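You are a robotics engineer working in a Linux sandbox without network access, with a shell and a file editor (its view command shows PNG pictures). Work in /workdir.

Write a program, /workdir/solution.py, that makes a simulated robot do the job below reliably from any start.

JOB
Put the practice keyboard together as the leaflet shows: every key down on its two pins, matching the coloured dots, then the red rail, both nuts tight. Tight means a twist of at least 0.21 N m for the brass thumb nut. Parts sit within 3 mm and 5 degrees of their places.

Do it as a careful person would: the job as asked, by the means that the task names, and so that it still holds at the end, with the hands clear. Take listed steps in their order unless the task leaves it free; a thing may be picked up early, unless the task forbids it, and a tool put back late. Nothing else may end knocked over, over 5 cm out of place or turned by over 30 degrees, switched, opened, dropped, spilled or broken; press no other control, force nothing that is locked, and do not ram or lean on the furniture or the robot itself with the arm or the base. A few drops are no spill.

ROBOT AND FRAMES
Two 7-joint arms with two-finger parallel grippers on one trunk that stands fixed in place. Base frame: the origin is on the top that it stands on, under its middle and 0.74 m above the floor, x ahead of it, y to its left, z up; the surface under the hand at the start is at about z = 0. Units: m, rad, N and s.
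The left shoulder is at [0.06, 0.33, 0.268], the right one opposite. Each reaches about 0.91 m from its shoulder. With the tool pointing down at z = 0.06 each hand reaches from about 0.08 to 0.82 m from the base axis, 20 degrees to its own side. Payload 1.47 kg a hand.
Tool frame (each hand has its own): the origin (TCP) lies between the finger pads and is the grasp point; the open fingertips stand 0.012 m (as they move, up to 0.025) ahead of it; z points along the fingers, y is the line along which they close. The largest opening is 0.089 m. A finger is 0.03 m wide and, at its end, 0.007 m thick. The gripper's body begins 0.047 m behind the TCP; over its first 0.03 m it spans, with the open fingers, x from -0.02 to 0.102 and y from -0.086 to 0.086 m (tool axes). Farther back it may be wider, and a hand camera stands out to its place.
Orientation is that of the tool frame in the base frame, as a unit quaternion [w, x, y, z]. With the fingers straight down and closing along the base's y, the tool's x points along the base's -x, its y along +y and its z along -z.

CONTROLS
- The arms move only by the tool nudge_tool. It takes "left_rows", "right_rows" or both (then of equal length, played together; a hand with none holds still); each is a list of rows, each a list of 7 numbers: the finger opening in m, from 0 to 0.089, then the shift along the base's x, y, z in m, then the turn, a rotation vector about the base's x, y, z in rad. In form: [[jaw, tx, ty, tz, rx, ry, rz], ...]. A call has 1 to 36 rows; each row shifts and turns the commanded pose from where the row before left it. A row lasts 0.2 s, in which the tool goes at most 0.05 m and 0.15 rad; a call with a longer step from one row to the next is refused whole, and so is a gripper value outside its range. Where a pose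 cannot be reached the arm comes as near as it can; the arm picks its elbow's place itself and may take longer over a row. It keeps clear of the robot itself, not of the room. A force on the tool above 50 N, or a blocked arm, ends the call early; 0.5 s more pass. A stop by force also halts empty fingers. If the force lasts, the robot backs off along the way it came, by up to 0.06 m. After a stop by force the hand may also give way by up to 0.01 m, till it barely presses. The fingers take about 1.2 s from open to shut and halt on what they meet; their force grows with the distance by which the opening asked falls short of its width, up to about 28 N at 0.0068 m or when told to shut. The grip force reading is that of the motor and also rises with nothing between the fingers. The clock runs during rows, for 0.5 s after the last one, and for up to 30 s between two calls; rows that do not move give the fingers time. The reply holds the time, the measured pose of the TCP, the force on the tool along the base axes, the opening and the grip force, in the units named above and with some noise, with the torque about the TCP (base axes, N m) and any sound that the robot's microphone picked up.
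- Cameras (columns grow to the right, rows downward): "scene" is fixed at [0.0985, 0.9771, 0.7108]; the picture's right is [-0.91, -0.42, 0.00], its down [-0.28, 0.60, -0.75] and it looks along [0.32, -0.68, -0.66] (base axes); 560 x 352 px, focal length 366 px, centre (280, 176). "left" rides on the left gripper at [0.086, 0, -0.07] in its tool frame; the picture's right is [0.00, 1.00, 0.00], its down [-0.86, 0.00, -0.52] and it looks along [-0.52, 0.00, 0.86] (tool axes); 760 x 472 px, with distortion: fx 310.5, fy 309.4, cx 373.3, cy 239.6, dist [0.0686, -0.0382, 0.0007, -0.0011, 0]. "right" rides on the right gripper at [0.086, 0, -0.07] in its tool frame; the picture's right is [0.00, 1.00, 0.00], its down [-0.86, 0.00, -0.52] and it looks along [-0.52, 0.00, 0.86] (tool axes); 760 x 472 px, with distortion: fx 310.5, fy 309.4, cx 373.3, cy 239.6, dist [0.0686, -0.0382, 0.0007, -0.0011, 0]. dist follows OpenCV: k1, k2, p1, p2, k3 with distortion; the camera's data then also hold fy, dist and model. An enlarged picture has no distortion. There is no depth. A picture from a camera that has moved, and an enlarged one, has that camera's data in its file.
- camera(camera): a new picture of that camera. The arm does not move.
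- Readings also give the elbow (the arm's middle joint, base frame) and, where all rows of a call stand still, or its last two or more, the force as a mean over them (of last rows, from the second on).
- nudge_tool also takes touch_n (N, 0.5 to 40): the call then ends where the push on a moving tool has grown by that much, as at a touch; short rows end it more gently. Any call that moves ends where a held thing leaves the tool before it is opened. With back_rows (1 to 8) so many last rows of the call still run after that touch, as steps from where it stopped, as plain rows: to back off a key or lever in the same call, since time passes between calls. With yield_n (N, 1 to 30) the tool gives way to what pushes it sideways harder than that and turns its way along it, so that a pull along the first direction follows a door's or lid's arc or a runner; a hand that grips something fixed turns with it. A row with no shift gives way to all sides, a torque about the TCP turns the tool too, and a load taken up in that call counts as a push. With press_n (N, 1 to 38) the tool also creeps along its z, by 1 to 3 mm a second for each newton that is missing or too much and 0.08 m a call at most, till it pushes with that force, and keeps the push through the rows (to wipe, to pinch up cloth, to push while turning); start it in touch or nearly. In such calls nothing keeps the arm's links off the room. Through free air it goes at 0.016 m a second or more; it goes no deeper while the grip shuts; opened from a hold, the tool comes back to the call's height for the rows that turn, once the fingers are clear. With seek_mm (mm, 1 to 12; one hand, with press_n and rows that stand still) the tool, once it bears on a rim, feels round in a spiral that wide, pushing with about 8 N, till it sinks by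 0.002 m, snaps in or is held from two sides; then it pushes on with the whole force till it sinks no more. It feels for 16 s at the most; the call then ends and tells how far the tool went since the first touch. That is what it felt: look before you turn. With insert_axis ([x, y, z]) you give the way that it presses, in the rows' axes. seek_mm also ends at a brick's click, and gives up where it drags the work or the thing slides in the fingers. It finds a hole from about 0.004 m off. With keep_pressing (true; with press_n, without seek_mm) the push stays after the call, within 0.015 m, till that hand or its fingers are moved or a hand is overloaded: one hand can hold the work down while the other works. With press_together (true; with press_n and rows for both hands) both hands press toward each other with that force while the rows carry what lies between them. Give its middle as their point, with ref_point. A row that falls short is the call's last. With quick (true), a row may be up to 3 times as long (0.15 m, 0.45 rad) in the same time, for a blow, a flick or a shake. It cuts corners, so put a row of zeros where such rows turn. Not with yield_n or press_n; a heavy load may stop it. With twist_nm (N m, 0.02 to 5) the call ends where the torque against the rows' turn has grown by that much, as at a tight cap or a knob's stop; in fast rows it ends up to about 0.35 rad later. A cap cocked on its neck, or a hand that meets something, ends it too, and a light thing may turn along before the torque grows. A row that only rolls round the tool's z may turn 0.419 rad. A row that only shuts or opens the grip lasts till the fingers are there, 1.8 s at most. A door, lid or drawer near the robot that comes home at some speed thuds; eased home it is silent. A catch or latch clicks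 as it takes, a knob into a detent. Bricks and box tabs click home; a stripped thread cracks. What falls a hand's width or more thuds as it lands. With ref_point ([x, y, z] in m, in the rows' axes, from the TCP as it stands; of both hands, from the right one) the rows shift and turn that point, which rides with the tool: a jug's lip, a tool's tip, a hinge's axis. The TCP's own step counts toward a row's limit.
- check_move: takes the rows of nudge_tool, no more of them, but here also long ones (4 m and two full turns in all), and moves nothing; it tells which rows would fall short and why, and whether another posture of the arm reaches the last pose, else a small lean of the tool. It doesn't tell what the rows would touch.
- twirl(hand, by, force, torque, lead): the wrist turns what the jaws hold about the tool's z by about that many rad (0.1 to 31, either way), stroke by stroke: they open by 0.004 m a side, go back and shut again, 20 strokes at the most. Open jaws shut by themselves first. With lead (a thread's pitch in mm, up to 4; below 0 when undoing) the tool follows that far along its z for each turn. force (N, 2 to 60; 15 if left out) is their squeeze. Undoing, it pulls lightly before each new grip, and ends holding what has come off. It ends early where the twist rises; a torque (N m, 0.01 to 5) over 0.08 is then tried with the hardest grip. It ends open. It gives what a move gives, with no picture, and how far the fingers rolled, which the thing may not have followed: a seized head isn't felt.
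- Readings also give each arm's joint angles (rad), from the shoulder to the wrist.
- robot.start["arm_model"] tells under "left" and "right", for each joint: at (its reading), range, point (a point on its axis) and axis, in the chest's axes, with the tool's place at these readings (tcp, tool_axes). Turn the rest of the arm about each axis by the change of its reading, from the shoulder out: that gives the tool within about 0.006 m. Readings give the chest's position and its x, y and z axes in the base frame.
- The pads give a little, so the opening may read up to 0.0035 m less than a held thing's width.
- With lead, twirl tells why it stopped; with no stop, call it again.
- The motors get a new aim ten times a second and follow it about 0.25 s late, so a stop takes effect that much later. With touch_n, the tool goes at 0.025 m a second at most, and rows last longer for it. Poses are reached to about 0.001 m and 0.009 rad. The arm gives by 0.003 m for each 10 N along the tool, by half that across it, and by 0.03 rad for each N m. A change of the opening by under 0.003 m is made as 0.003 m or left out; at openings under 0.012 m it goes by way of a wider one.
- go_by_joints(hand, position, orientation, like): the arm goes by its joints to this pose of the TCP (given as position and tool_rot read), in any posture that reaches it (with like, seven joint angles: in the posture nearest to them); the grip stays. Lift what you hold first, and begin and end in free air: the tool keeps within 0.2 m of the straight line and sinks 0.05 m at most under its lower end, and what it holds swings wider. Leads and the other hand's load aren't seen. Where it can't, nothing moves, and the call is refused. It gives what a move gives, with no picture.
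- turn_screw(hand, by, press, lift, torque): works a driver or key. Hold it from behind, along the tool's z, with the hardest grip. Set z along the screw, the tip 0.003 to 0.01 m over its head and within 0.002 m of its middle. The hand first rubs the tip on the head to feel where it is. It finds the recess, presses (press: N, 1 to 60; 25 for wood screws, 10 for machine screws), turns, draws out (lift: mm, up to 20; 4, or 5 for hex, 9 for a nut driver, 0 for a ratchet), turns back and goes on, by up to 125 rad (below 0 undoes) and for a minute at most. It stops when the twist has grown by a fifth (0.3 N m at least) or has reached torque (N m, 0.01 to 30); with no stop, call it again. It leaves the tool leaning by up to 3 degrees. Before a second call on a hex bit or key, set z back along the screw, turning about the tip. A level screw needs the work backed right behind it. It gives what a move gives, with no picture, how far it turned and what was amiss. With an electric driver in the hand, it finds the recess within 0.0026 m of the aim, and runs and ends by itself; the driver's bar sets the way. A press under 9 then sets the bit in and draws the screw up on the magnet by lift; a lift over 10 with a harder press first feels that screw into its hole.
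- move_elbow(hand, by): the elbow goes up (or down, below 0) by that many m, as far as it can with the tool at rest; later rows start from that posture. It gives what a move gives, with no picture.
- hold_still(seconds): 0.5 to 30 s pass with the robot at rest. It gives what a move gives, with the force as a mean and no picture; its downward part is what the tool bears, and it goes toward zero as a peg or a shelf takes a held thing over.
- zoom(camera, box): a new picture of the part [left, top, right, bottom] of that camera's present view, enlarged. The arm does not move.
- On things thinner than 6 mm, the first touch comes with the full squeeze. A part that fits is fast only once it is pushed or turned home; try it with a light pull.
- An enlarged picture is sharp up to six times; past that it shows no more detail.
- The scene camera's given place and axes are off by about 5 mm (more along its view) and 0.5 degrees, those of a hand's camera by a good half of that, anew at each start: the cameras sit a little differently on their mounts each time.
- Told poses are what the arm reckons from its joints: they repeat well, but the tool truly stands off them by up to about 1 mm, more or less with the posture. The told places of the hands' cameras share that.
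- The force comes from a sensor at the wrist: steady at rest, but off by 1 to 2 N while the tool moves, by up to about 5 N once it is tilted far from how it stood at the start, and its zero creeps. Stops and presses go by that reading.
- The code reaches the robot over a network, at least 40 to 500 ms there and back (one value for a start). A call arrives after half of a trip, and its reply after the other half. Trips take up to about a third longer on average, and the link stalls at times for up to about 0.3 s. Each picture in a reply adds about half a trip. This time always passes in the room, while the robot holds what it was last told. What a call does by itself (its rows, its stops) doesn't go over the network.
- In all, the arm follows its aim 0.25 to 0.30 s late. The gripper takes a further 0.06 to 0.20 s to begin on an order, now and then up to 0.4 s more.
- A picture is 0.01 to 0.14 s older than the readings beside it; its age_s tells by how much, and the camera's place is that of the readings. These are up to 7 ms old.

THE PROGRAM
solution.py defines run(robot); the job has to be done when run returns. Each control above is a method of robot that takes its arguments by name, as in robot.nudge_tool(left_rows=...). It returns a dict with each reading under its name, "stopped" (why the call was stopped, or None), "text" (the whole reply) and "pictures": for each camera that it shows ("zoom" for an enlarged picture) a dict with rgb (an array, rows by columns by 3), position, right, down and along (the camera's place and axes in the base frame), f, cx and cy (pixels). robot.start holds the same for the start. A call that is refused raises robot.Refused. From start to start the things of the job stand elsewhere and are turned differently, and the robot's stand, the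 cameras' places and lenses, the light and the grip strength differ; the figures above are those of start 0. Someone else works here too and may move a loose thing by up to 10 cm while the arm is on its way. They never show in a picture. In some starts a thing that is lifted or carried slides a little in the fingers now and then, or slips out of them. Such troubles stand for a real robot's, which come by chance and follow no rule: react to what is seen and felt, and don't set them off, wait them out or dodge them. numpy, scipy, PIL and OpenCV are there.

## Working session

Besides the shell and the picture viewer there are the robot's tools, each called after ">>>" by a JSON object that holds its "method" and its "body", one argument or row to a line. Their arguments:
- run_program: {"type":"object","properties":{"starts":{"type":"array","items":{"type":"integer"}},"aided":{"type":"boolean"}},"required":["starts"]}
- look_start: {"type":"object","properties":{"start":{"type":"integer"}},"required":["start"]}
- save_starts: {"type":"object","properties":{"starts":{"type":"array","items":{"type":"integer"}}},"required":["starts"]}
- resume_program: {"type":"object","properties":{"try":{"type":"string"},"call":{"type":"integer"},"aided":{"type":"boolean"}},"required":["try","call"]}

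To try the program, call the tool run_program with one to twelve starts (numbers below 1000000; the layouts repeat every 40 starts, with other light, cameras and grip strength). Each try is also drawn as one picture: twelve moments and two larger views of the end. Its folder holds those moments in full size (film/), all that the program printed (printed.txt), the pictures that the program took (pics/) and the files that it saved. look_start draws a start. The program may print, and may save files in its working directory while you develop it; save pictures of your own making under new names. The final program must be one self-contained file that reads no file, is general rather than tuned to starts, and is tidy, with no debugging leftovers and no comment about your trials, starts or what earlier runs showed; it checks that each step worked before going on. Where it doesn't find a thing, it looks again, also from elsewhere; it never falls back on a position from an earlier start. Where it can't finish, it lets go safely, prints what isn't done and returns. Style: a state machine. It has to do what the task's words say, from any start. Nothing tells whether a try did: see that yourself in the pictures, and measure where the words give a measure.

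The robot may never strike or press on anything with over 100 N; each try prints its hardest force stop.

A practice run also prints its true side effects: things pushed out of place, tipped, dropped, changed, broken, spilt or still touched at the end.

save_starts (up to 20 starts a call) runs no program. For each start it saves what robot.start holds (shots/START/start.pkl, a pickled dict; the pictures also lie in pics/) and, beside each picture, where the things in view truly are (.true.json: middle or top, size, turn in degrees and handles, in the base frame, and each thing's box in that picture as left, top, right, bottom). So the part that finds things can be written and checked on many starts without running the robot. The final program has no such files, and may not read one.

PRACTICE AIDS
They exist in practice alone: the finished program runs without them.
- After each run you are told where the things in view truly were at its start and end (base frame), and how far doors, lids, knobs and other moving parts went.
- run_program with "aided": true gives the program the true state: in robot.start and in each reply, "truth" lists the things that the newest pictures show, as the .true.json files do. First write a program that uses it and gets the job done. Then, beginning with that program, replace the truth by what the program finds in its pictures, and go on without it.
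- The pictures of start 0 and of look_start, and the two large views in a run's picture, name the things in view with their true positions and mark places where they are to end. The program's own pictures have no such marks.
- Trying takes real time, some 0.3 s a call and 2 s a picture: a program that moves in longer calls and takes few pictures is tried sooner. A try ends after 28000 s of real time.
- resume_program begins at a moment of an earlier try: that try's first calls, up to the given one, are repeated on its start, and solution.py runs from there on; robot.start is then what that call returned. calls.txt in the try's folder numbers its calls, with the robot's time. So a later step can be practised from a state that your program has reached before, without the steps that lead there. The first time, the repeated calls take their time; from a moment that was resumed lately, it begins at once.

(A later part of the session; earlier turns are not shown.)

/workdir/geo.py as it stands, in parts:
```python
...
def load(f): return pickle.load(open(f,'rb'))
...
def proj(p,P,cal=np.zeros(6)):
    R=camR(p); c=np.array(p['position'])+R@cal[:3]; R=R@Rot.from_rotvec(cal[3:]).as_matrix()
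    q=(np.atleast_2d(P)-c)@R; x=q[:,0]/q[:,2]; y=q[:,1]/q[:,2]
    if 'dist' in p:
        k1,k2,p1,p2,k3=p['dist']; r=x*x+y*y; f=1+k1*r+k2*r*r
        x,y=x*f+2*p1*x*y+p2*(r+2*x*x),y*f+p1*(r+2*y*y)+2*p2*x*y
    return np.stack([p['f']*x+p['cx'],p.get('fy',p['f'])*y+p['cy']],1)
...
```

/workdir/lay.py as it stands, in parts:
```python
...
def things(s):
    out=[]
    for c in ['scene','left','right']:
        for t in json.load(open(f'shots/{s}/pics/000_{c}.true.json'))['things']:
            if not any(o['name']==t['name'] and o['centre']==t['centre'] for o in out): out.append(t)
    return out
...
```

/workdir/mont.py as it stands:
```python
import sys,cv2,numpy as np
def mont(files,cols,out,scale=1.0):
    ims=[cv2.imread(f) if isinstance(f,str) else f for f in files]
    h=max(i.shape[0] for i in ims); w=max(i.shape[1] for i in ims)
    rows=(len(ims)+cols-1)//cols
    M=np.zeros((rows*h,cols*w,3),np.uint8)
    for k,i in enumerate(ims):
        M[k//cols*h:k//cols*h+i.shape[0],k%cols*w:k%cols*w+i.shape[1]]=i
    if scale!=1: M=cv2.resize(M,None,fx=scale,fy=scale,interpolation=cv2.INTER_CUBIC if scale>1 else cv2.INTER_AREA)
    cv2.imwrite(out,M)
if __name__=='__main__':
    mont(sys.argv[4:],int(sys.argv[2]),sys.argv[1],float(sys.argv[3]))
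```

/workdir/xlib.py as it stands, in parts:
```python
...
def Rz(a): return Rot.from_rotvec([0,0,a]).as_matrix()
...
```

>>> {"method": "run_program", "body": {
  "starts": [1,2,4,6,8,17,25,26,29,35,36,38],
  "aided": true
}}

```text
start 1: the program ran to its end; ended at 28 s after 19 calls; force stops 0; side effects: none; picture: runs/010_start1/film.png
truly, at the start (base frame, m): key frame middle [0.402, 0.09, 0.042], turned -90.0 degrees; white c key middle [0.128, -0.058, 0.011], turned -175.0 degrees; white d key middle [0.375, 0.329, 0.011], turned -90.0 degrees; white e key middle [0.365, -0.065, 0.011], turned -87.0 degrees; white f key middle [0.32, -0.328, 0.011], turned -110.0 degrees; white g key middle [0.304, 0.242, 0.011], turned -94.0 degrees; white a key middle [0.459, -0.188, 0.011], turned 96.0 degrees; white b key middle [0.331, 0.537, 0.011], turned -104.0 degrees; white top c key middle [0.39, 0.415, 0.011], turned -90.0 degrees; black key middle [0.416, 0.287, 0.017], turned -90.0 degrees; black key middle [0.393, 0.37, 0.017], turned -94.0 degrees; black key middle [0.398, 0.461, 0.017], turned -88.0 degrees; black key middle [0.481, -0.126, 0.017], turned -89.0 degrees; black key middle [0.408, -0.243, 0.017], turned -91.0 degrees; key stop rail middle [0.18, 0.083, 0.007], turned -90.0 degrees; brass thumb nut middle [0.057, 0.177, 0.008], turned 43.0 degrees
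truly, at the end (base frame, m): key frame middle [0.402, 0.09, 0.042], turned -90.0 degrees; white c key middle [0.128, -0.058, 0.011], turned -175.0 degrees; white d key middle [0.375, 0.329, 0.011], turned -90.0 degrees; white e key middle [0.365, -0.065, 0.011], turned -87.0 degrees; white f key middle [0.32, -0.328, 0.011], turned -110.0 degrees; white g key middle [0.304, 0.242, 0.011], turned -94.0 degrees; white b key middle [0.331, 0.537, 0.011], turned -104.0 degrees; white top c key middle [0.39, 0.415, 0.011], turned -90.0 degrees; black key middle [0.416, 0.287, 0.017], turned -90.0 degrees; black key middle [0.393, 0.37, 0.017], turned -94.0 degrees; black key middle [0.398, 0.461, 0.017], turned -88.0 degrees; black key middle [0.408, -0.243, 0.017], turned -91.0 degrees; key stop rail middle [0.18, 0.083, 0.007], turned -90.0 degrees; brass thumb nut middle [0.057, 0.177, 0.008], turned 43.0 degrees; brass thumb nut middle [0.119, 0.18, 0.008], turned 52.0 degrees; short valve middle [0.29, -0.531, 0.041], turned -90.0 degrees

start 2: the program ran to its end; ended at 34 s after 19 calls; force stops 0; side effects: none; picture: runs/010_start2/film.png
truly, at the start (base frame, m): key frame middle [0.488, -0.014, 0.042], turned 87.0 degrees; white c key middle [0.346, -0.305, 0.011], turned -90.0 degrees; white d key middle [0.366, 0.228, 0.011], turned -88.0 degrees; white e key middle [0.37, -0.171, 0.011], turned -89.0 degrees; white f key middle [0.55, -0.397, 0.011], turned 84.0 degrees; white g key middle [0.386, 0.14, 0.011], turned -87.0 degrees; white a key middle [0.372, -0.245, 0.011], turned -90.0 degrees; white b key middle [0.197, 0.443, 0.011], turned -96.0 degrees; white top c key middle [0.39, 0.315, 0.011], turned -90.0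 degrees; black key middle [0.416, 0.187, 0.017], turned -90.0 degrees; black key middle [0.283, 0.272, 0.017], turned 91.0 degrees; black key middle [0.355, 0.366, 0.017], turned -99.0 degrees; black key middle [0.415, -0.207, 0.017], turned -90.0 degrees; black key middle [0.415, -0.341, 0.017], turned -90.0 degrees; key stop rail middle [0.116, 0.059, 0.007], turned 73.0 degrees; brass thumb nut middle [0.295, -0.112, 0.008], turned -121.0 degrees
truly, at the end (base frame, m): key frame middle [0.488, -0.014, 0.042], turned 87.0 degrees; white c key middle [0.346, -0.305, 0.011], turned -90.0 degrees; white d key middle [0.366, 0.228, 0.011], turned -88.0 degrees; white e key middle [0.37, -0.171, 0.011], turned -89.0 degrees; white f key middle [0.55, -0.397, 0.011], turned 84.0 degrees; white g key middle [0.386, 0.14, 0.011], turned -87.0 degrees; white a key middle [0.372, -0.245, 0.011], turned -90.0 degrees; white b key middle [0.197, 0.443, 0.011], turned -96.0 degrees; white top c key middle [0.39, 0.315, 0.011], turned -90.0 degrees; black key middle [0.416, 0.187, 0.017], turned -90.0 degrees; black key middle [0.283, 0.272, 0.017], turned 91.0 degrees; black key middle [0.355, 0.366, 0.017], turned -99.0 degrees; black key middle [0.415, -0.207, 0.017], turned -90.0 degrees; black key middle [0.415, -0.341, 0.017], turned -90.0 degrees; key stop rail middle [0.116, 0.059, 0.007], turned 73.0 degrees; brass thumb nut middle [0.295, -0.112, 0.008], turned -121.0 degrees

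start 4: the program ran to its end; ended at 27 s after 19 calls; force stops 0; side effects: none; picture: runs/010_start4/film.png
truly, at the start (base frame, m): key frame middle [0.429, 0.104, 0.042], turned -90.0 degrees; white c key middle [0.308, -0.219, 0.011], turned -95.0 degrees; white d key middle [0.356, 0.367, 0.011], turned -89.0 degrees; white e key middle [0.427, -0.057, 0.011], turned -84.0 degrees; white f key middle [0.513, -0.317, 0.011], turned -90.0 degrees; white g key middle [0.39, 0.244, 0.011], turned -90.0 degrees; white a key middle [0.404, -0.157, 0.011], turned -92.0 degrees; white b key middle [0.39, 0.501, 0.011], turned -90.0 degrees; white top c key middle [0.172, 0.356, 0.011], turned -174.0 degrees; black key middle [0.411, 0.312, 0.017], turned -89.0 degrees; black key middle [0.364, 0.545, 0.017], turned 90.0 degrees; black key middle [0.404, 0.434, 0.017], turned -90.0 degrees; black key middle [0.415, -0.107, 0.017], turned -90.0 degrees; black key middle [0.132, -0.041, 0.017], turned -162.0 degrees; key stop rail middle [0.22, 0.088, 0.007], turned -90.0 degrees; brass thumb nut middle [0.168, 0.123, 0.008], turned 81.0 degrees
truly, at the end (base frame, m): key frame middle [0.429, 0.104, 0.042], turned -90.0 degrees; white c key middle [0.308, -0.219, 0.011], turned -95.0 degrees; white d key middle [0.356, 0.367, 0.011], turned -89.0 degrees; white e key middle [0.427, -0.057, 0.011], turned -84.0 degrees; white f key middle [0.513, -0.317, 0.011], turned -90.0 degrees; white g key middle [0.39, 0.244, 0.011], turned -90.0 degrees; white a key middle [0.404, -0.157, 0.011], turned -92.0 degrees; white b key middle [0.39, 0.501, 0.011], turned -90.0 degrees; white top c key middle [0.172, 0.356, 0.011], turned -174.0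 degrees; black key middle [0.411, 0.312, 0.017], turned -89.0 degrees; black key middle [0.364, 0.545, 0.017], turned 90.0 degrees; black key middle [0.404, 0.434, 0.017], turned -90.0 degrees; black key middle [0.415, -0.107, 0.017], turned -90.0 degrees; black key middle [0.132, -0.041, 0.017], turned -162.0 degrees; key stop rail middle [0.22, 0.088, 0.007], turned -90.0 degrees; brass thumb nut middle [0.168, 0.123, 0.008], turned 81.0 degrees

start 6: the program ran to its end; ended at 33 s after 19 calls; force stops 0; side effects: none; picture: runs/010_start6/film.png
truly, at the start (base frame, m): key frame middle [0.477, 0.037, 0.042], turned -90.0 degrees; white c key middle [0.499, -0.215, 0.011], turned -94.0 degrees; white d key middle [0.371, 0.521, 0.011], turned -88.0 degrees; white e key middle [0.388, -0.11, 0.011], turned -89.0 degrees; white f key middle [0.497, -0.34, 0.011], turned -96.0 degrees; white g key middle [0.389, 0.193, 0.011], turned -90.0 degrees; white a key middle [0.116, 0.018, 0.011], turned -172.0 degrees; white b key middle [0.39, 0.451, 0.011], turned -90.0 degrees; white top c key middle [0.389, 0.365, 0.011], turned -92.0 degrees; black key middle [0.385, 0.245, 0.017], turned -81.0 degrees; black key middle [0.395, 0.321, 0.017], turned -93.0 degrees; black key middle [0.416, 0.408, 0.017], turned -90.0 degrees; black key middle [0.38, -0.148, 0.017], turned -89.0 degrees; black key middle [0.422, -0.279, 0.017], turned -93.0 degrees; key stop rail middle [0.184, 0.122, 0.007], turned -91.0 degrees; brass thumb nut middle [0.243, 0.237, 0.008], turned 171.0 degrees
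truly, at the end (base frame, m): key frame middle [0.477, 0.037, 0.042], turned -90.0 degrees; white c key middle [0.499, -0.215, 0.011], turned -94.0 degrees; white d key middle [0.371, 0.521, 0.011], turned -88.0 degrees; white e key middle [0.388, -0.11, 0.011], turned -89.0 degrees; white f key middle [0.497, -0.34, 0.011], turned -96.0 degrees; white b key middle [0.39, 0.451, 0.011], turned -90.0 degrees; white top c key middle [0.389, 0.365, 0.011], turned -92.0 degrees; black key middle [0.385, 0.245, 0.017], turned -81.0 degrees; black key middle [0.395, 0.321, 0.017], turned -93.0 degrees; black key middle [0.416, 0.408, 0.017], turned -90.0 degrees; black key middle [0.38, -0.148, 0.017], turned -89.0 degrees; black key middle [0.422, -0.279, 0.017], turned -93.0 degrees; key stop rail middle [0.184, 0.122, 0.007], turned -91.0 degrees; short valve middle [0.29, -0.581, 0.041], turned -90.0 degrees; tall valve middle [0.29, -0.515, 0.057], turned -90.0 degrees; tall valve middle [0.36, -0.581, 0.057], turned -90.0 degrees

start 8: the program ran to its end; ended at 30 s after 19 calls; force stops 0; side effects: none; picture: runs/010_start8/film.png
truly, at the start (base frame, m): key frame middle [0.417, -0.112, 0.042], turned -92.0 degrees; white c key middle [0.307, -0.397, 0.011], turned -89.0 degrees; white d key middle [0.373, 0.129, 0.011], turned -93.0 degrees; white e key middle [0.409, -0.26, 0.011], turned -91.0 degrees; white f key middle [0.481, -0.576, 0.011], turned 78.0 degrees; white g key middle [0.384, 0.041, 0.011], turned -93.0 degrees; white a key middle [0.386, -0.347, 0.011], turned -88.0 degrees; white b key middle [0.373, 0.316, 0.011], turned -89.0 degrees; white top c key middle [0.387, 0.197, 0.011], turned -81.0 degrees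; black key middle [0.416, 0.087, 0.017], turned -90.0 degrees; black key middle [0.112, 0.14, 0.017], turned 152.0 degrees; black key middle [0.416, 0.258, 0.017], turned -90.0 degrees; black key middle [0.415, -0.307, 0.017], turned -90.0 degrees; black key middle [0.412, -0.472, 0.017], turned -70.0 degrees; key stop rail middle [0.202, -0.189, 0.007], turned -86.0 degrees; brass thumb nut middle [0.125, -0.053, 0.008], turned 67.0 degrees
truly, at the end (base frame, m): key frame middle [0.417, -0.112, 0.042], turned -92.0 degrees; white c key middle [0.307, -0.397, 0.011], turned -89.0 degrees; white e key middle [0.409, -0.26, 0.011], turned -91.0 degrees; white f key middle [0.481, -0.576, 0.011], turned 78.0 degrees; white a key middle [0.386, -0.347, 0.011], turned -88.0 degrees; white b key middle [0.373, 0.316, 0.011], turned -89.0 degrees; white top c key middle [0.387, 0.197, 0.011], turned -81.0 degrees; black key middle [0.112, 0.14, 0.017], turned 152.0 degrees; black key middle [0.416, 0.258, 0.017], turned -90.0 degrees; black key middle [0.415, -0.307, 0.017], turned -90.0 degrees; black key middle [0.412, -0.472, 0.017], turned -70.0 degrees; key stop rail middle [0.202, -0.189, 0.007], turned -86.0 degrees; brass thumb nut middle [0.125, -0.053, 0.008], turned 67.0 degrees; brass thumb nut middle [0.236, -0.493, 0.008], turned -145.0 degrees; tall valve middle [0.29, -0.665, 0.057], turned -90.0 degrees; short valve middle [0.29, -0.731, 0.041], turned -90.0 degrees

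start 17: the program ran to its end; ended at 39 s after 20 calls; force stops 0; side effects: none; picture: runs/010_start17/film.png
truly, at the start (base frame, m): key frame middle [0.421, -0.203, 0.042], turned -91.0 degrees; white c key middle [0.39, -0.498, 0.011], turned -90.0 degrees; white d key middle [0.104, 0.047, 0.011], turned 174.0 degrees; white e key middle [0.438, -0.377, 0.011], turned -92.0 degrees; white f key middle [0.449, -0.574, 0.011], turned -76.0 degrees; white g key middle [0.39, -0.056, 0.011], turned -90.0 degrees; white a key middle [0.481, -0.433, 0.011], turned 84.0 degrees; white b key middle [0.288, 0.19, 0.011], turned -88.0 degrees; white top c key middle [0.374, 0.118, 0.011], turned -85.0 degrees; black key middle [0.343, 0.028, 0.017], turned -84.0 degrees; black key middle [0.416, 0.073, 0.017], turned -90.0 degrees; black key middle [0.298, 0.262, 0.017], turned 85.0 degrees; black key middle [0.21, -0.528, 0.017], turned -174.0 degrees; black key middle [0.385, -0.699, 0.017], turned -89.0 degrees; key stop rail middle [0.224, -0.218, 0.007], turned -83.0 degrees; brass thumb nut middle [0.16, -0.285, 0.008], turned -37.0 degrees
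truly, at the end (base frame, m): key frame middle [0.421, -0.203, 0.042], turned -91.0 degrees; white c key middle [0.39, -0.498, 0.011], turned -90.0 degrees; white d key middle [0.104, 0.047, 0.011], turned 174.0 degrees; white e key middle [0.438, -0.377, 0.011], turned -92.0 degrees; white f key middle [0.449, -0.574, 0.011], turned -76.0 degrees; white g key middle [0.39, -0.056, 0.011], turned -90.0 degrees; white a key middle [0.481, -0.433, 0.011], turned 84.0 degrees; white b key middle [0.288, 0.19, 0.011], turned -88.0 degrees; white top c key middle [0.374, 0.118, 0.011], turned -85.0 degrees; black key middle [0.343, 0.028, 0.017], turned -84.0 degrees; black key middle [0.416, 0.073, 0.017], turned -90.0 degrees; black key middle [0.298, 0.262, 0.017], turned 85.0 degrees; black key middle [0.21, -0.528, 0.017], turned -174.0 degrees; black key middle [0.385, -0.699, 0.017], turned -89.0 degrees; key stop rail middle [0.224, -0.218, 0.007], turned -83.0 degrees; brass thumb nut middle [0.16, -0.285, 0.008], turned -37.0 degrees

start 25: the program ran to its end; ended at 33 s after 20 calls; force stops 0; side effects: none; picture: runs/010_start25/film.png
truly, at the start (base frame, m): key frame middle [0.398, -0.113, 0.042], turned -91.0 degrees; white c key middle [0.511, -0.353, 0.011], turned -90.0 degrees; white d key middle [0.39, 0.13, 0.011], turned -90.0 degrees; white e key middle [0.456, -0.264, 0.011], turned -94.0 degrees; white f key middle [0.404, -0.487, 0.011], turned -96.0 degrees; white g key middle [0.1, 0.12, 0.011], turned -111.0 degrees; white a key middle [0.322, -0.573, 0.011], turned -78.0 degrees; white b key middle [0.322, 0.362, 0.011], turned 74.0 degrees; white top c key middle [0.375, 0.213, 0.011], turned -92.0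 degrees; black key middle [0.412, 0.064, 0.017], turned 82.0 degrees; black key middle [0.409, 0.167, 0.017], turned -92.0 degrees; black key middle [0.401, 0.264, 0.017], turned -88.0 degrees; black key middle [0.393, -0.318, 0.017], turned -91.0 degrees; black key middle [0.434, -0.405, 0.017], turned -97.0 degrees; key stop rail middle [0.202, -0.113, 0.007], turned -95.0 degrees; brass thumb nut middle [0.181, -0.389, 0.008], turned 150.0 degrees
truly, at the end (base frame, m): key frame middle [0.398, -0.113, 0.042], turned -91.0 degrees; white c key middle [0.511, -0.353, 0.011], turned -90.0 degrees; white d key middle [0.39, 0.13, 0.011], turned -90.0 degrees; white e key middle [0.456, -0.264, 0.011], turned -94.0 degrees; white f key middle [0.404, -0.487, 0.011], turned -96.0 degrees; white g key middle [0.1, 0.12, 0.011], turned -111.0 degrees; white a key middle [0.322, -0.573, 0.011], turned -78.0 degrees; white b key middle [0.322, 0.362, 0.011], turned 74.0 degrees; white top c key middle [0.375, 0.213, 0.011], turned -92.0 degrees; black key middle [0.409, 0.167, 0.017], turned -92.0 degrees; black key middle [0.401, 0.264, 0.017], turned -88.0 degrees; black key middle [0.393, -0.318, 0.017], turned -91.0 degrees; black key middle [0.434, -0.405, 0.017], turned -97.0 degrees; brass thumb nut middle [0.181, -0.389, 0.008], turned 150.0 degrees; tall valve middle [0.29, -0.665, 0.057], turned -90.0 degrees; short valve middle [0.29, -0.731, 0.041], turned -90.0 degrees

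start 26: the program ran to its end; ended at 31 s after 19 calls; force stops 0; side effects: none; picture: runs/010_start26/film.png
truly, at the start (base frame, m): key frame middle [0.373, 0.042, 0.042], turned -95.0 degrees; white c key middle [0.408, -0.249, 0.011], turned -87.0 degrees; white d key middle [0.34, 0.28, 0.011], turned -90.0 degrees; white e key middle [0.338, -0.121, 0.011], turned -89.0 degrees; white f key middle [0.332, -0.409, 0.011], turned -78.0 degrees; white g key middle [0.34, 0.194, 0.011], turned -90.0 degrees; white a key middle [0.353, -0.197, 0.011], turned -89.0 degrees; white b key middle [0.339, 0.456, 0.011], turned -97.0 degrees; white top c key middle [0.341, 0.392, 0.011], turned -90.0 degrees; black key middle [0.349, 0.23, 0.017], turned -89.0 degrees; black key middle [0.362, 0.357, 0.017], turned -89.0 degrees; black key middle [0.17, 0.284, 0.017], turned -176.0 degrees; black key middle [0.365, -0.157, 0.017], turned -90.0 degrees; black key middle [0.313, -0.32, 0.017], turned -78.0 degrees; key stop rail middle [0.13, -0.032, 0.007], turned -109.0 degrees; brass thumb nut middle [0.048, 0.149, 0.008], turned -12.0 degrees
truly, at the end (base frame, m): key frame middle [0.373, 0.042, 0.042], turned -95.0 degrees; white c key middle [0.408, -0.249, 0.011], turned -87.0 degrees; white d key middle [0.34, 0.28, 0.011], turned -90.0 degrees; white e key middle [0.338, -0.121, 0.011], turned -89.0 degrees; white f key middle [0.332, -0.409, 0.011], turned -78.0 degrees; white g key middle [0.34, 0.194, 0.011], turned -90.0 degrees; white a key middle [0.353, -0.197, 0.011], turned -89.0 degrees; white b key middle [0.339, 0.456, 0.011], turned -97.0 degrees; white top c key middle [0.341, 0.392, 0.011], turned -90.0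 degrees; black key middle [0.349, 0.23, 0.017], turned -89.0 degrees; black key middle [0.362, 0.357, 0.017], turned -89.0 degrees; black key middle [0.17, 0.284, 0.017], turned -176.0 degrees; black key middle [0.365, -0.157, 0.017], turned -90.0 degrees; black key middle [0.313, -0.32, 0.017], turned -78.0 degrees; key stop rail middle [0.13, -0.032, 0.007], turned -109.0 degrees; brass thumb nut middle [0.048, 0.149, 0.008], turned -12.0 degrees

start 29: the program ran to its end; ended at 38 s after 20 calls; force stops 0; side effects: none; picture: runs/010_start29/film.png
truly, at the start (base frame, m): key frame middle [0.346, 0.235, 0.042], turned -91.0 degrees; white c key middle [0.518, -0.197, 0.011], turned 96.0 degrees; white d key middle [0.336, 0.479, 0.011], turned -91.0 degrees; white e key middle [0.326, 0.083, 0.011], turned -90.0 degrees; white f key middle [0.381, -0.128, 0.011], turned -90.0 degrees; white g key middle [0.048, 0.517, 0.011], turned -134.0 degrees; white a key middle [0.425, -0.029, 0.011], turned -99.0 degrees; white b key middle [0.319, 0.681, 0.011], turned -80.0 degrees; white top c key middle [0.34, 0.565, 0.011], turned -90.0 degrees; black key middle [0.367, 0.388, 0.017], turned -86.0 degrees; black key middle [0.366, 0.523, 0.017], turned -90.0 degrees; black key middle [0.313, 0.621, 0.017], turned -90.0 degrees; black key middle [0.337, 0.044, 0.017], turned -89.0 degrees; black key middle [0.347, -0.089, 0.017], turned 87.0 degrees; key stop rail middle [0.151, 0.265, 0.007], turned -88.0 degrees; brass thumb nut middle [0.101, 0.19, 0.008], turned 163.0 degrees
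truly, at the end (base frame, m): key frame middle [0.346, 0.235, 0.042], turned -91.0 degrees; white c key middle [0.518, -0.197, 0.011], turned 96.0 degrees; white d key middle [0.336, 0.479, 0.011], turned -91.0 degrees; white e key middle [0.326, 0.083, 0.011], turned -90.0 degrees; white f key middle [0.381, -0.128, 0.011], turned -90.0 degrees; white g key middle [0.048, 0.517, 0.011], turned -134.0 degrees; white a key middle [0.425, -0.029, 0.011], turned -99.0 degrees; white b key middle [0.319, 0.681, 0.011], turned -80.0 degrees; white top c key middle [0.34, 0.565, 0.011], turned -90.0 degrees; black key middle [0.367, 0.388, 0.017], turned -86.0 degrees; black key middle [0.366, 0.523, 0.017], turned -90.0 degrees; black key middle [0.313, 0.621, 0.017], turned -90.0 degrees; black key middle [0.337, 0.044, 0.017], turned -89.0 degrees; black key middle [0.347, -0.089, 0.017], turned 87.0 degrees; key stop rail middle [0.151, 0.265, 0.007], turned -88.0 degrees; brass thumb nut middle [0.101, 0.19, 0.008], turned 163.0 degrees

start 35: the program ran to its end; ended at 38 s after 20 calls; force stops 0; side effects: none; picture: runs/010_start35/film.png
truly, at the start (base frame, m): key frame middle [0.414, 0.186, 0.042], turned -91.0 degrees; white c key middle [0.358, -0.126, 0.011], turned -91.0 degrees; white d key middle [0.215, 0.428, 0.011], turned -89.0 degrees; white e key middle [0.399, 0.03, 0.011], turned -89.0 degrees; white f key middle [0.555, -0.217, 0.011], turned 92.0 degrees; white g key middle [0.348, 0.337, 0.011], turned -91.0 degrees; white a key middle [0.459, -0.078, 0.011], turned -92.0 degrees; white b key middle [0.254, 0.611, 0.011], turned -92.0 degrees; white top c key middle [0.39, 0.515, 0.011], turned -90.0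 degrees; black key middle [0.416, 0.387, 0.017], turned -90.0 degrees; black key middle [0.327, 0.703, 0.017], turned 100.0 degrees; black key middle [0.383, 0.566, 0.017], turned -91.0 degrees; black key middle [0.448, -0.027, 0.017], turned -90.0 degrees; key stop rail middle [0.133, 0.158, 0.007], turned 126.0 degrees; brass thumb nut middle [0.424, 0.442, 0.008], turned -115.0 degrees; brass thumb nut middle [0.21, -0.026, 0.008], turned -113.0 degrees
truly, at the end (base frame, m): key frame middle [0.414, 0.186, 0.042], turned -91.0 degrees; white c key middle [0.358, -0.126, 0.011], turned -91.0 degrees; white d key middle [0.215, 0.428, 0.011], turned -89.0 degrees; white f key middle [0.555, -0.217, 0.011], turned 92.0 degrees; white g key middle [0.348, 0.337, 0.011], turned -91.0 degrees; white b key middle [0.254, 0.611, 0.011], turned -92.0 degrees; white top c key middle [0.39, 0.515, 0.011], turned -90.0 degrees; black key middle [0.416, 0.387, 0.017], turned -90.0 degrees; black key middle [0.327, 0.703, 0.017], turned 100.0 degrees; black key middle [0.383, 0.566, 0.017], turned -91.0 degrees; key stop rail middle [0.133, 0.158, 0.007], turned 126.0 degrees; brass thumb nut middle [0.424, 0.442, 0.008], turned -115.0 degrees; amplifier chassis middle [0.385, -0.66, 0.052], turned -90.0 degrees; screening can middle [0.36, -0.88, 0.04], turned -90.0 degrees; screening can middle [0.36, -0.95, 0.04], turned -90.0 degrees

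start 36: the program ran to its end; ended at 39 s after 20 calls; force stops 0; side effects: none; picture: runs/010_start36/film.png
truly, at the start (base frame, m): key frame middle [0.412, 0.38, 0.042], turned -91.0 degrees; white c key middle [0.41, 0.106, 0.011], turned -90.0 degrees; white d key middle [0.39, 0.63, 0.011], turned -90.0 degrees; white e key middle [0.375, 0.237, 0.011], turned -90.0 degrees; white f key middle [0.525, -0.049, 0.011], turned 86.0 degrees; white g key middle [0.39, 0.544, 0.011], turned -90.0 degrees; white a key middle [0.395, 0.15, 0.011], turned -88.0 degrees; white b key middle [0.323, 0.858, 0.011], turned -81.0 degrees; white top c key middle [0.395, 0.673, 0.011], turned -91.0 degrees; black key middle [0.416, 0.587, 0.017], turned -90.0 degrees; black key middle [0.377, 0.791, 0.017], turned -93.0 degrees; black key middle [0.351, 0.737, 0.017], turned -86.0 degrees; black key middle [0.437, 0.197, 0.017], turned -87.0 degrees; black key middle [0.451, 0.026, 0.017], turned -86.0 degrees; key stop rail middle [0.092, 0.506, 0.007], turned -69.0 degrees; brass thumb nut middle [0.223, 0.585, 0.008], turned 174.0 degrees
truly, at the end (base frame, m): key frame middle [0.412, 0.38, 0.042], turned -91.0 degrees; white c key middle [0.41, 0.106, 0.011], turned -90.0 degrees; white d key middle [0.39, 0.63, 0.011], turned -90.0 degrees; white e key middle [0.375, 0.237, 0.011], turned -90.0 degrees; white f key middle [0.525, -0.049, 0.011], turned 86.0 degrees; white g key middle [0.39, 0.544, 0.011], turned -90.0 degrees; white a key middle [0.395, 0.15, 0.011], turned -88.0 degrees; white b key middle [0.323, 0.858, 0.011], turned -81.0 degrees; white top c key middle [0.395, 0.673, 0.011], turned -91.0 degrees; black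 key middle [0.416, 0.587, 0.017], turned -90.0 degrees; black key middle [0.377, 0.791, 0.017], turned -93.0 degrees; black key middle [0.351, 0.737, 0.017], turned -86.0 degrees; black key middle [0.437, 0.197, 0.017], turned -87.0 degrees; key stop rail middle [0.092, 0.506, 0.007], turned -69.0 degrees; brass thumb nut middle [0.223, 0.585, 0.008], turned 174.0 degrees; brass thumb nut middle [0.182, 0.288, 0.008], turned 114.0 degrees

start 38: the program ran to its end; ended at 40 s after 20 calls; force stops 0; side effects: none; picture: runs/010_start38/film.png
truly, at the start (base frame, m): key frame middle [0.394, 0.194, 0.042], turned -89.0 degrees; white c key middle [0.396, -0.097, 0.011], turned -90.0 degrees; white d key middle [0.378, 0.426, 0.011], turned -85.0 degrees; white e key middle [0.347, 0.042, 0.011], turned -90.0 degrees; white f key middle [0.427, -0.252, 0.011], turned 91.0 degrees; white g key middle [0.371, 0.363, 0.011], turned -87.0 degrees; white a key middle [0.39, -0.05, 0.011], turned -90.0 degrees; white b key middle [0.378, 0.598, 0.011], turned -90.0 degrees; white top c key middle [0.375, 0.52, 0.011], turned -88.0 degrees; black key middle [0.322, 0.691, 0.017], turned -75.0 degrees; black key middle [0.117, 0.509, 0.017], turned 166.0 degrees; black key middle [0.416, 0.558, 0.017], turned -90.0 degrees; black key middle [0.418, 0.005, 0.017], turned -90.0 degrees; black key middle [0.347, -0.185, 0.017], turned -81.0 degrees; key stop rail middle [0.183, 0.172, 0.007], turned -89.0 degrees; brass thumb nut middle [0.129, 0.24, 0.008], turned -49.0 degrees
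truly, at the end (base frame, m): key frame middle [0.394, 0.194, 0.042], turned -89.0 degrees; white c key middle [0.396, -0.097, 0.011], turned -90.0 degrees; white d key middle [0.378, 0.426, 0.011], turned -85.0 degrees; white f key middle [0.427, -0.252, 0.011], turned 91.0 degrees; white g key middle [0.371, 0.363, 0.011], turned -87.0 degrees; white a key middle [0.39, -0.05, 0.011], turned -90.0 degrees; white b key middle [0.378, 0.598, 0.011], turned -90.0 degrees; white top c key middle [0.375, 0.52, 0.011], turned -88.0 degrees; black key middle [0.322, 0.691, 0.017], turned -75.0 degrees; black key middle [0.117, 0.509, 0.017], turned 166.0 degrees; black key middle [0.416, 0.558, 0.017], turned -90.0 degrees; black key middle [0.418, 0.005, 0.017], turned -90.0 degrees; black key middle [0.347, -0.185, 0.017], turned -81.0 degrees; amplifier chassis middle [0.385, -0.66, 0.052], turned -90.0 degrees; screening can middle [0.36, -0.88, 0.04], turned -90.0 degrees; screening can middle [0.36, -0.95, 0.04], turned -90.0 degrees
```

```bash
cd /workdir; cat runs/010_start*/printed.txt | cut -c1-250 | head; python3 -c "
import cv2
from mont import mont
mont([cv2.imread(f'runs/010_start{s}/{h}{k}.png') for s in [29,17] for h in ['left','right'] for k in range(4)],4,'v/a.png',.65)"
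```

```text
(no output)
```

View /workdir/v/a.png

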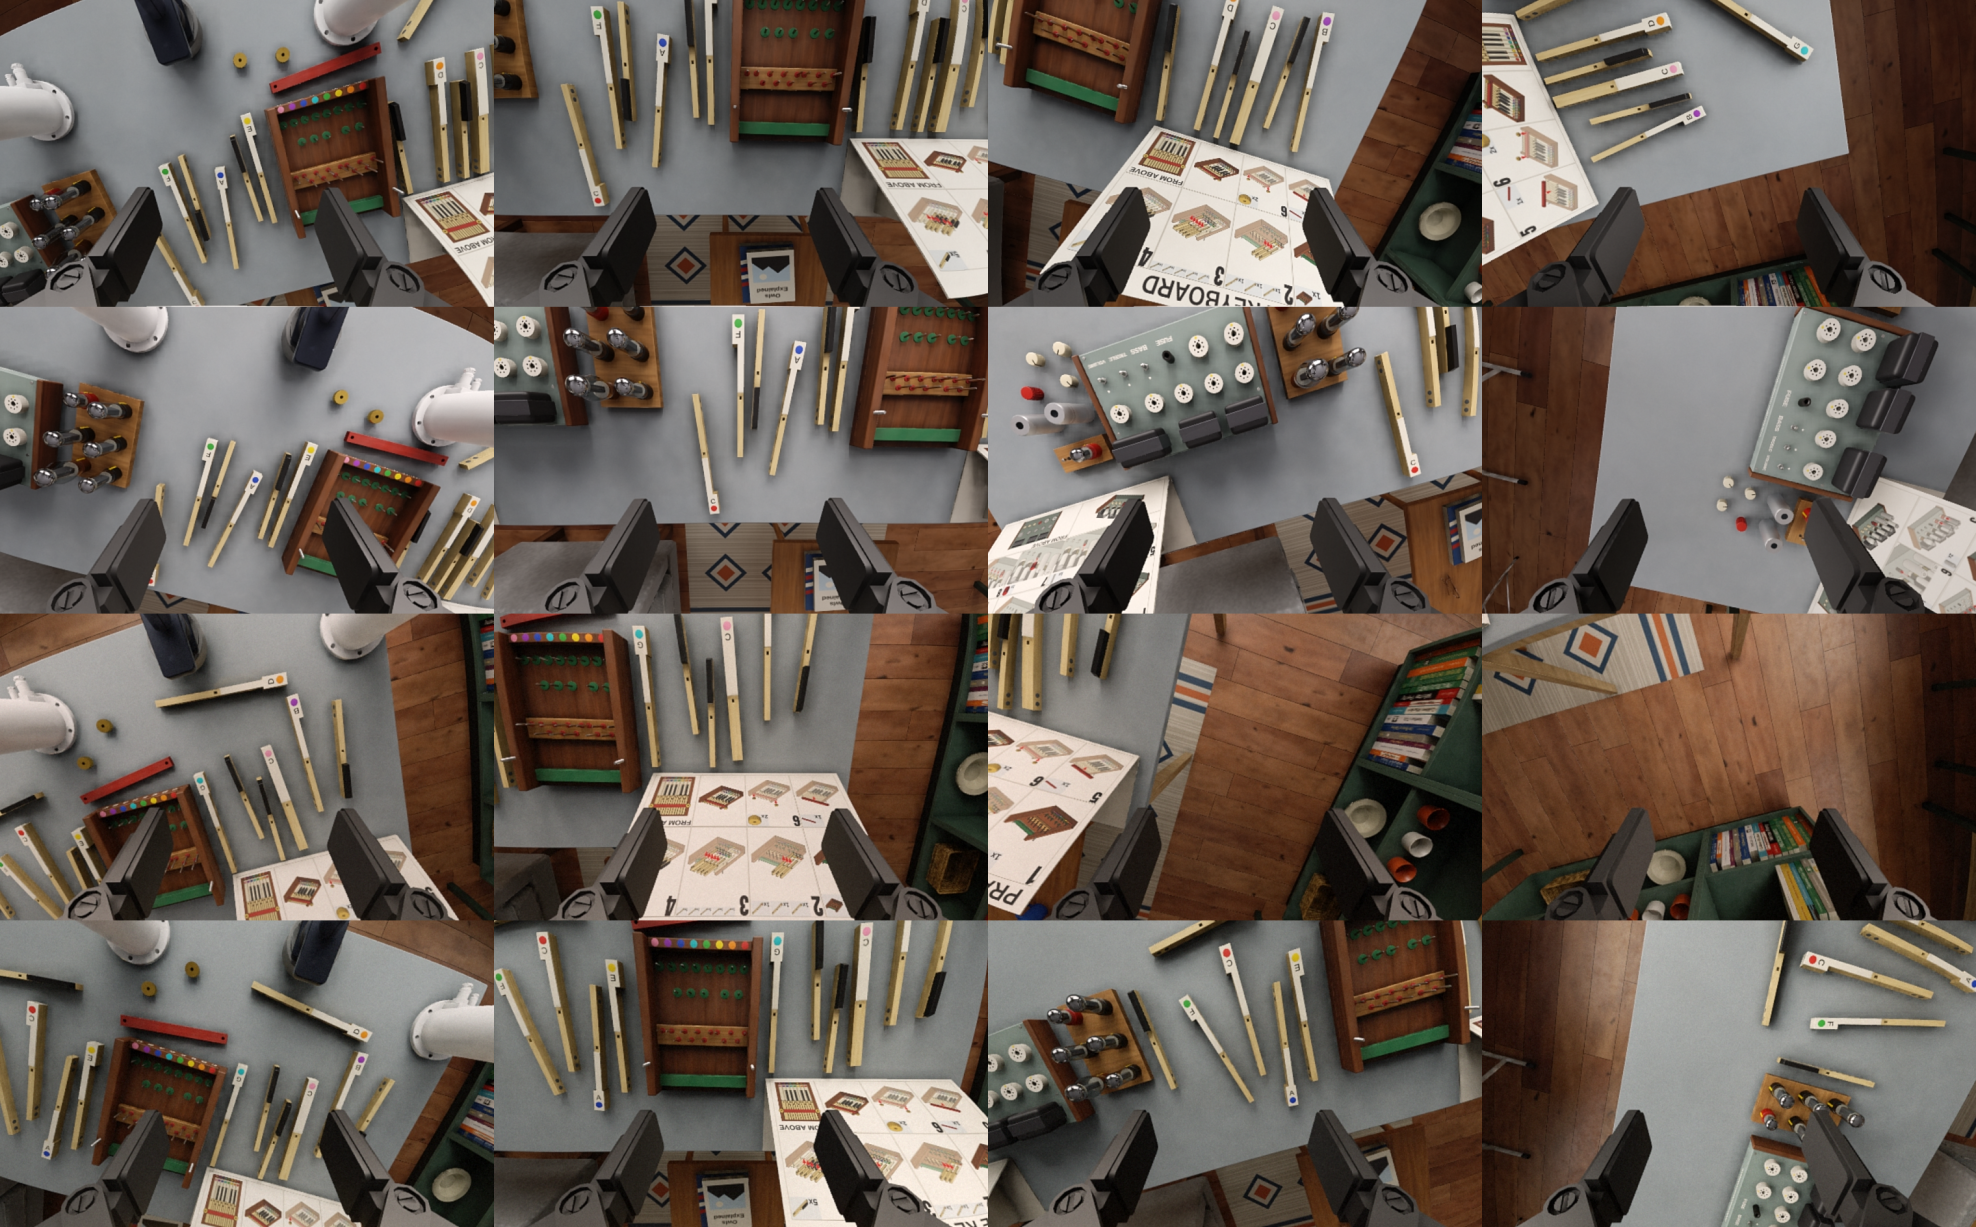

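```bash
cd /workdir
cat > m5.py <<'E'
from geo import *
from lay import things
import collections
S=[1,2,4,6,8,17,25,26,29,35,36,38]
st=collections.defaultdict(list)
for s in S:
    T=things(s)
    for h in('left','right'):
        for k in range(4):
            p=load(f'runs/010_start{s}/{h}{k}.pkl'); im=cv2.GaussianBlur(p['rgb'].astype(np.float32),(0,0),.7)
            def add(n,P,pick=None):
                if (np.linalg.norm(P[:,:2]-p['position'][:2],axis=1)>.3).any(): return
                uv=proj(p,P)
                if uv.min()<3 or uv[:,0].max()>756 or uv[:,1].max()>285: return
                c=im[uv[:,1].round().astype(int),uv[:,0].round().astype(int)]
                st[n].append(np.median(c,0))
            for t in T:
                a=np.radians(t['yaw']+90); W=lambda x,y,z:np.c_[x,y+0*x,z+0*x]@Rz(a).T+[*t['centre'][:2],0]
                n=t['name']
                if n.startswith('white'):
                    o={'c':4.7,'e':-4.7,'f':5,'g':1.7,'a':-1.7,'b':-5}.get(n[6:-4],0)/1e3
                    add('white',W(np.linspace(-.07,-.01,9),o,.022)); add('wood',W(np.linspace(.03,.12,9),o,.02)); add('dot '+n[6:-4],W(np.array([-.121]),0,.022))
                elif n=='black key': add('black',W(np.linspace(-.09,-.04,9),0,.034))
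                elif 'rail' in n: add('rail',W(0*np.arange(9),np.linspace(-.001,.001,9),.014))
                elif 'nut' in n: add('nut',W(.008*np.cos(np.arange(9)),.008*np.sin(np.arange(9)),.016))
                elif 'frame' in n:
                    add('floor',W(np.linspace(-.03,-.01,9),0,.018)); add('green',W(np.full(9,.125),np.linspace(-.05,.05,9),.028)); add('bal',W(np.full(9,.006),np.linspace(-.05,.05,9),.028)); add('table',W(np.full(9,.17),np.linspace(-.05,.05,9),0));add('cheek',W(np.linspace(-.05,.05,9),-.105,.055))
for n,c in st.items():
    c=np.array(c)+4; f=np.c_[c.mean(1),np.log(c[:,0]/c[:,1]),np.log(c[:,1]/c[:,2])]
    q=np.percentile(f,[3,50,97],axis=0)
    print(f'{n:10s}{len(c):4d} L',np.round(q[:,0]),' r/g',np.round(q[:,1],2),' g/b',np.round(q[:,2],2),np.median(c-4,0).round())
E
python3 m5.py
```

```text
white      176 L [ 97. 199. 248.]  r/g [-0.02  0.03  0.08]  g/b [0.   0.07 0.15] [204. 197. 184.]
wood       141 L [ 75. 158. 200.]  r/g [0.06 0.12 0.18]  g/b [0.2  0.32 0.43] [183. 163. 114.]
dot c       24 L [ 78. 104. 146.]  r/g [0.68 1.2  1.47]  g/b [0.08 0.14 0.3 ] [195.  57.  46.]
dot d       20 L [107. 145. 212.]  r/g [0.05 0.4  0.54]  g/b [0.09 1.1  1.47] [210. 146.  52.]
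dot e       34 L [126. 146. 194.]  r/g [0.03 0.12 0.17]  g/b [0.19 1.53 1.95] [204. 183.  34.]
dot g       25 L [105. 143. 187.]  r/g [-1.5  -1.03 -0.26]  g/b [-0.05 -0.01  0.07] [ 59. 170. 173.]
black      119 L [19. 36. 86.]  r/g [-0.06  0.06  0.15]  g/b [-0.11  0.04  0.16] [33. 31. 30.]
rail        21 L [ 71.  87. 120.]  r/g [0.9  1.04 1.12]  g/b [0.04 0.19 0.29] [151.  52.  45.]
nut         23 L [ 48. 106. 134.]  r/g [0.06 0.22 0.36]  g/b [0.45 0.82 1.12] [135. 115.  51.]
floor       22 L [46. 61. 88.]  r/g [0.43 0.52 0.61]  g/b [0.33 0.44 0.63] [89. 51. 31.]
green       14 L [56. 71. 81.]  r/g [-0.79 -0.69 -0.64]  g/b [0.38 0.45 0.56] [46. 96. 60.]
bal         21 L [ 56.  99. 143.]  r/g [0.26 0.4  0.52]  g/b [0.37 0.49 0.67] [138.  90.  50.]
table       15 L [ 44.  64. 133.]  r/g [-0.08 -0.01  0.03]  g/b [-0.06 -0.    0.11] [62. 61. 60.]
cheek       22 L [53. 75. 91.]  r/g [0.4  0.47 0.59]  g/b [0.29 0.43 0.56] [107.  65.  41.]
dot b       18 L [ 76. 140. 217.]  r/g [0.01 0.75 0.94]  g/b [-1.08 -0.82  0.02] [158.  72. 177.]
dot top c   23 L [144. 180. 223.]  r/g [0.17 0.37 0.47]  g/b [-0.22 -0.14 -0.02] [212. 153. 165.]
dot f       13 L [ 71. 101. 126.]  r/g [-1.04 -0.83 -0.69]  g/b [0.69 0.89 1.06] [ 66. 159.  61.]
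dot a       30 L [ 74. 106. 166.]  r/g [-0.5  -0.37 -0.11]  g/b [-0.98 -0.79 -0.28] [ 50.  77. 171.]
```

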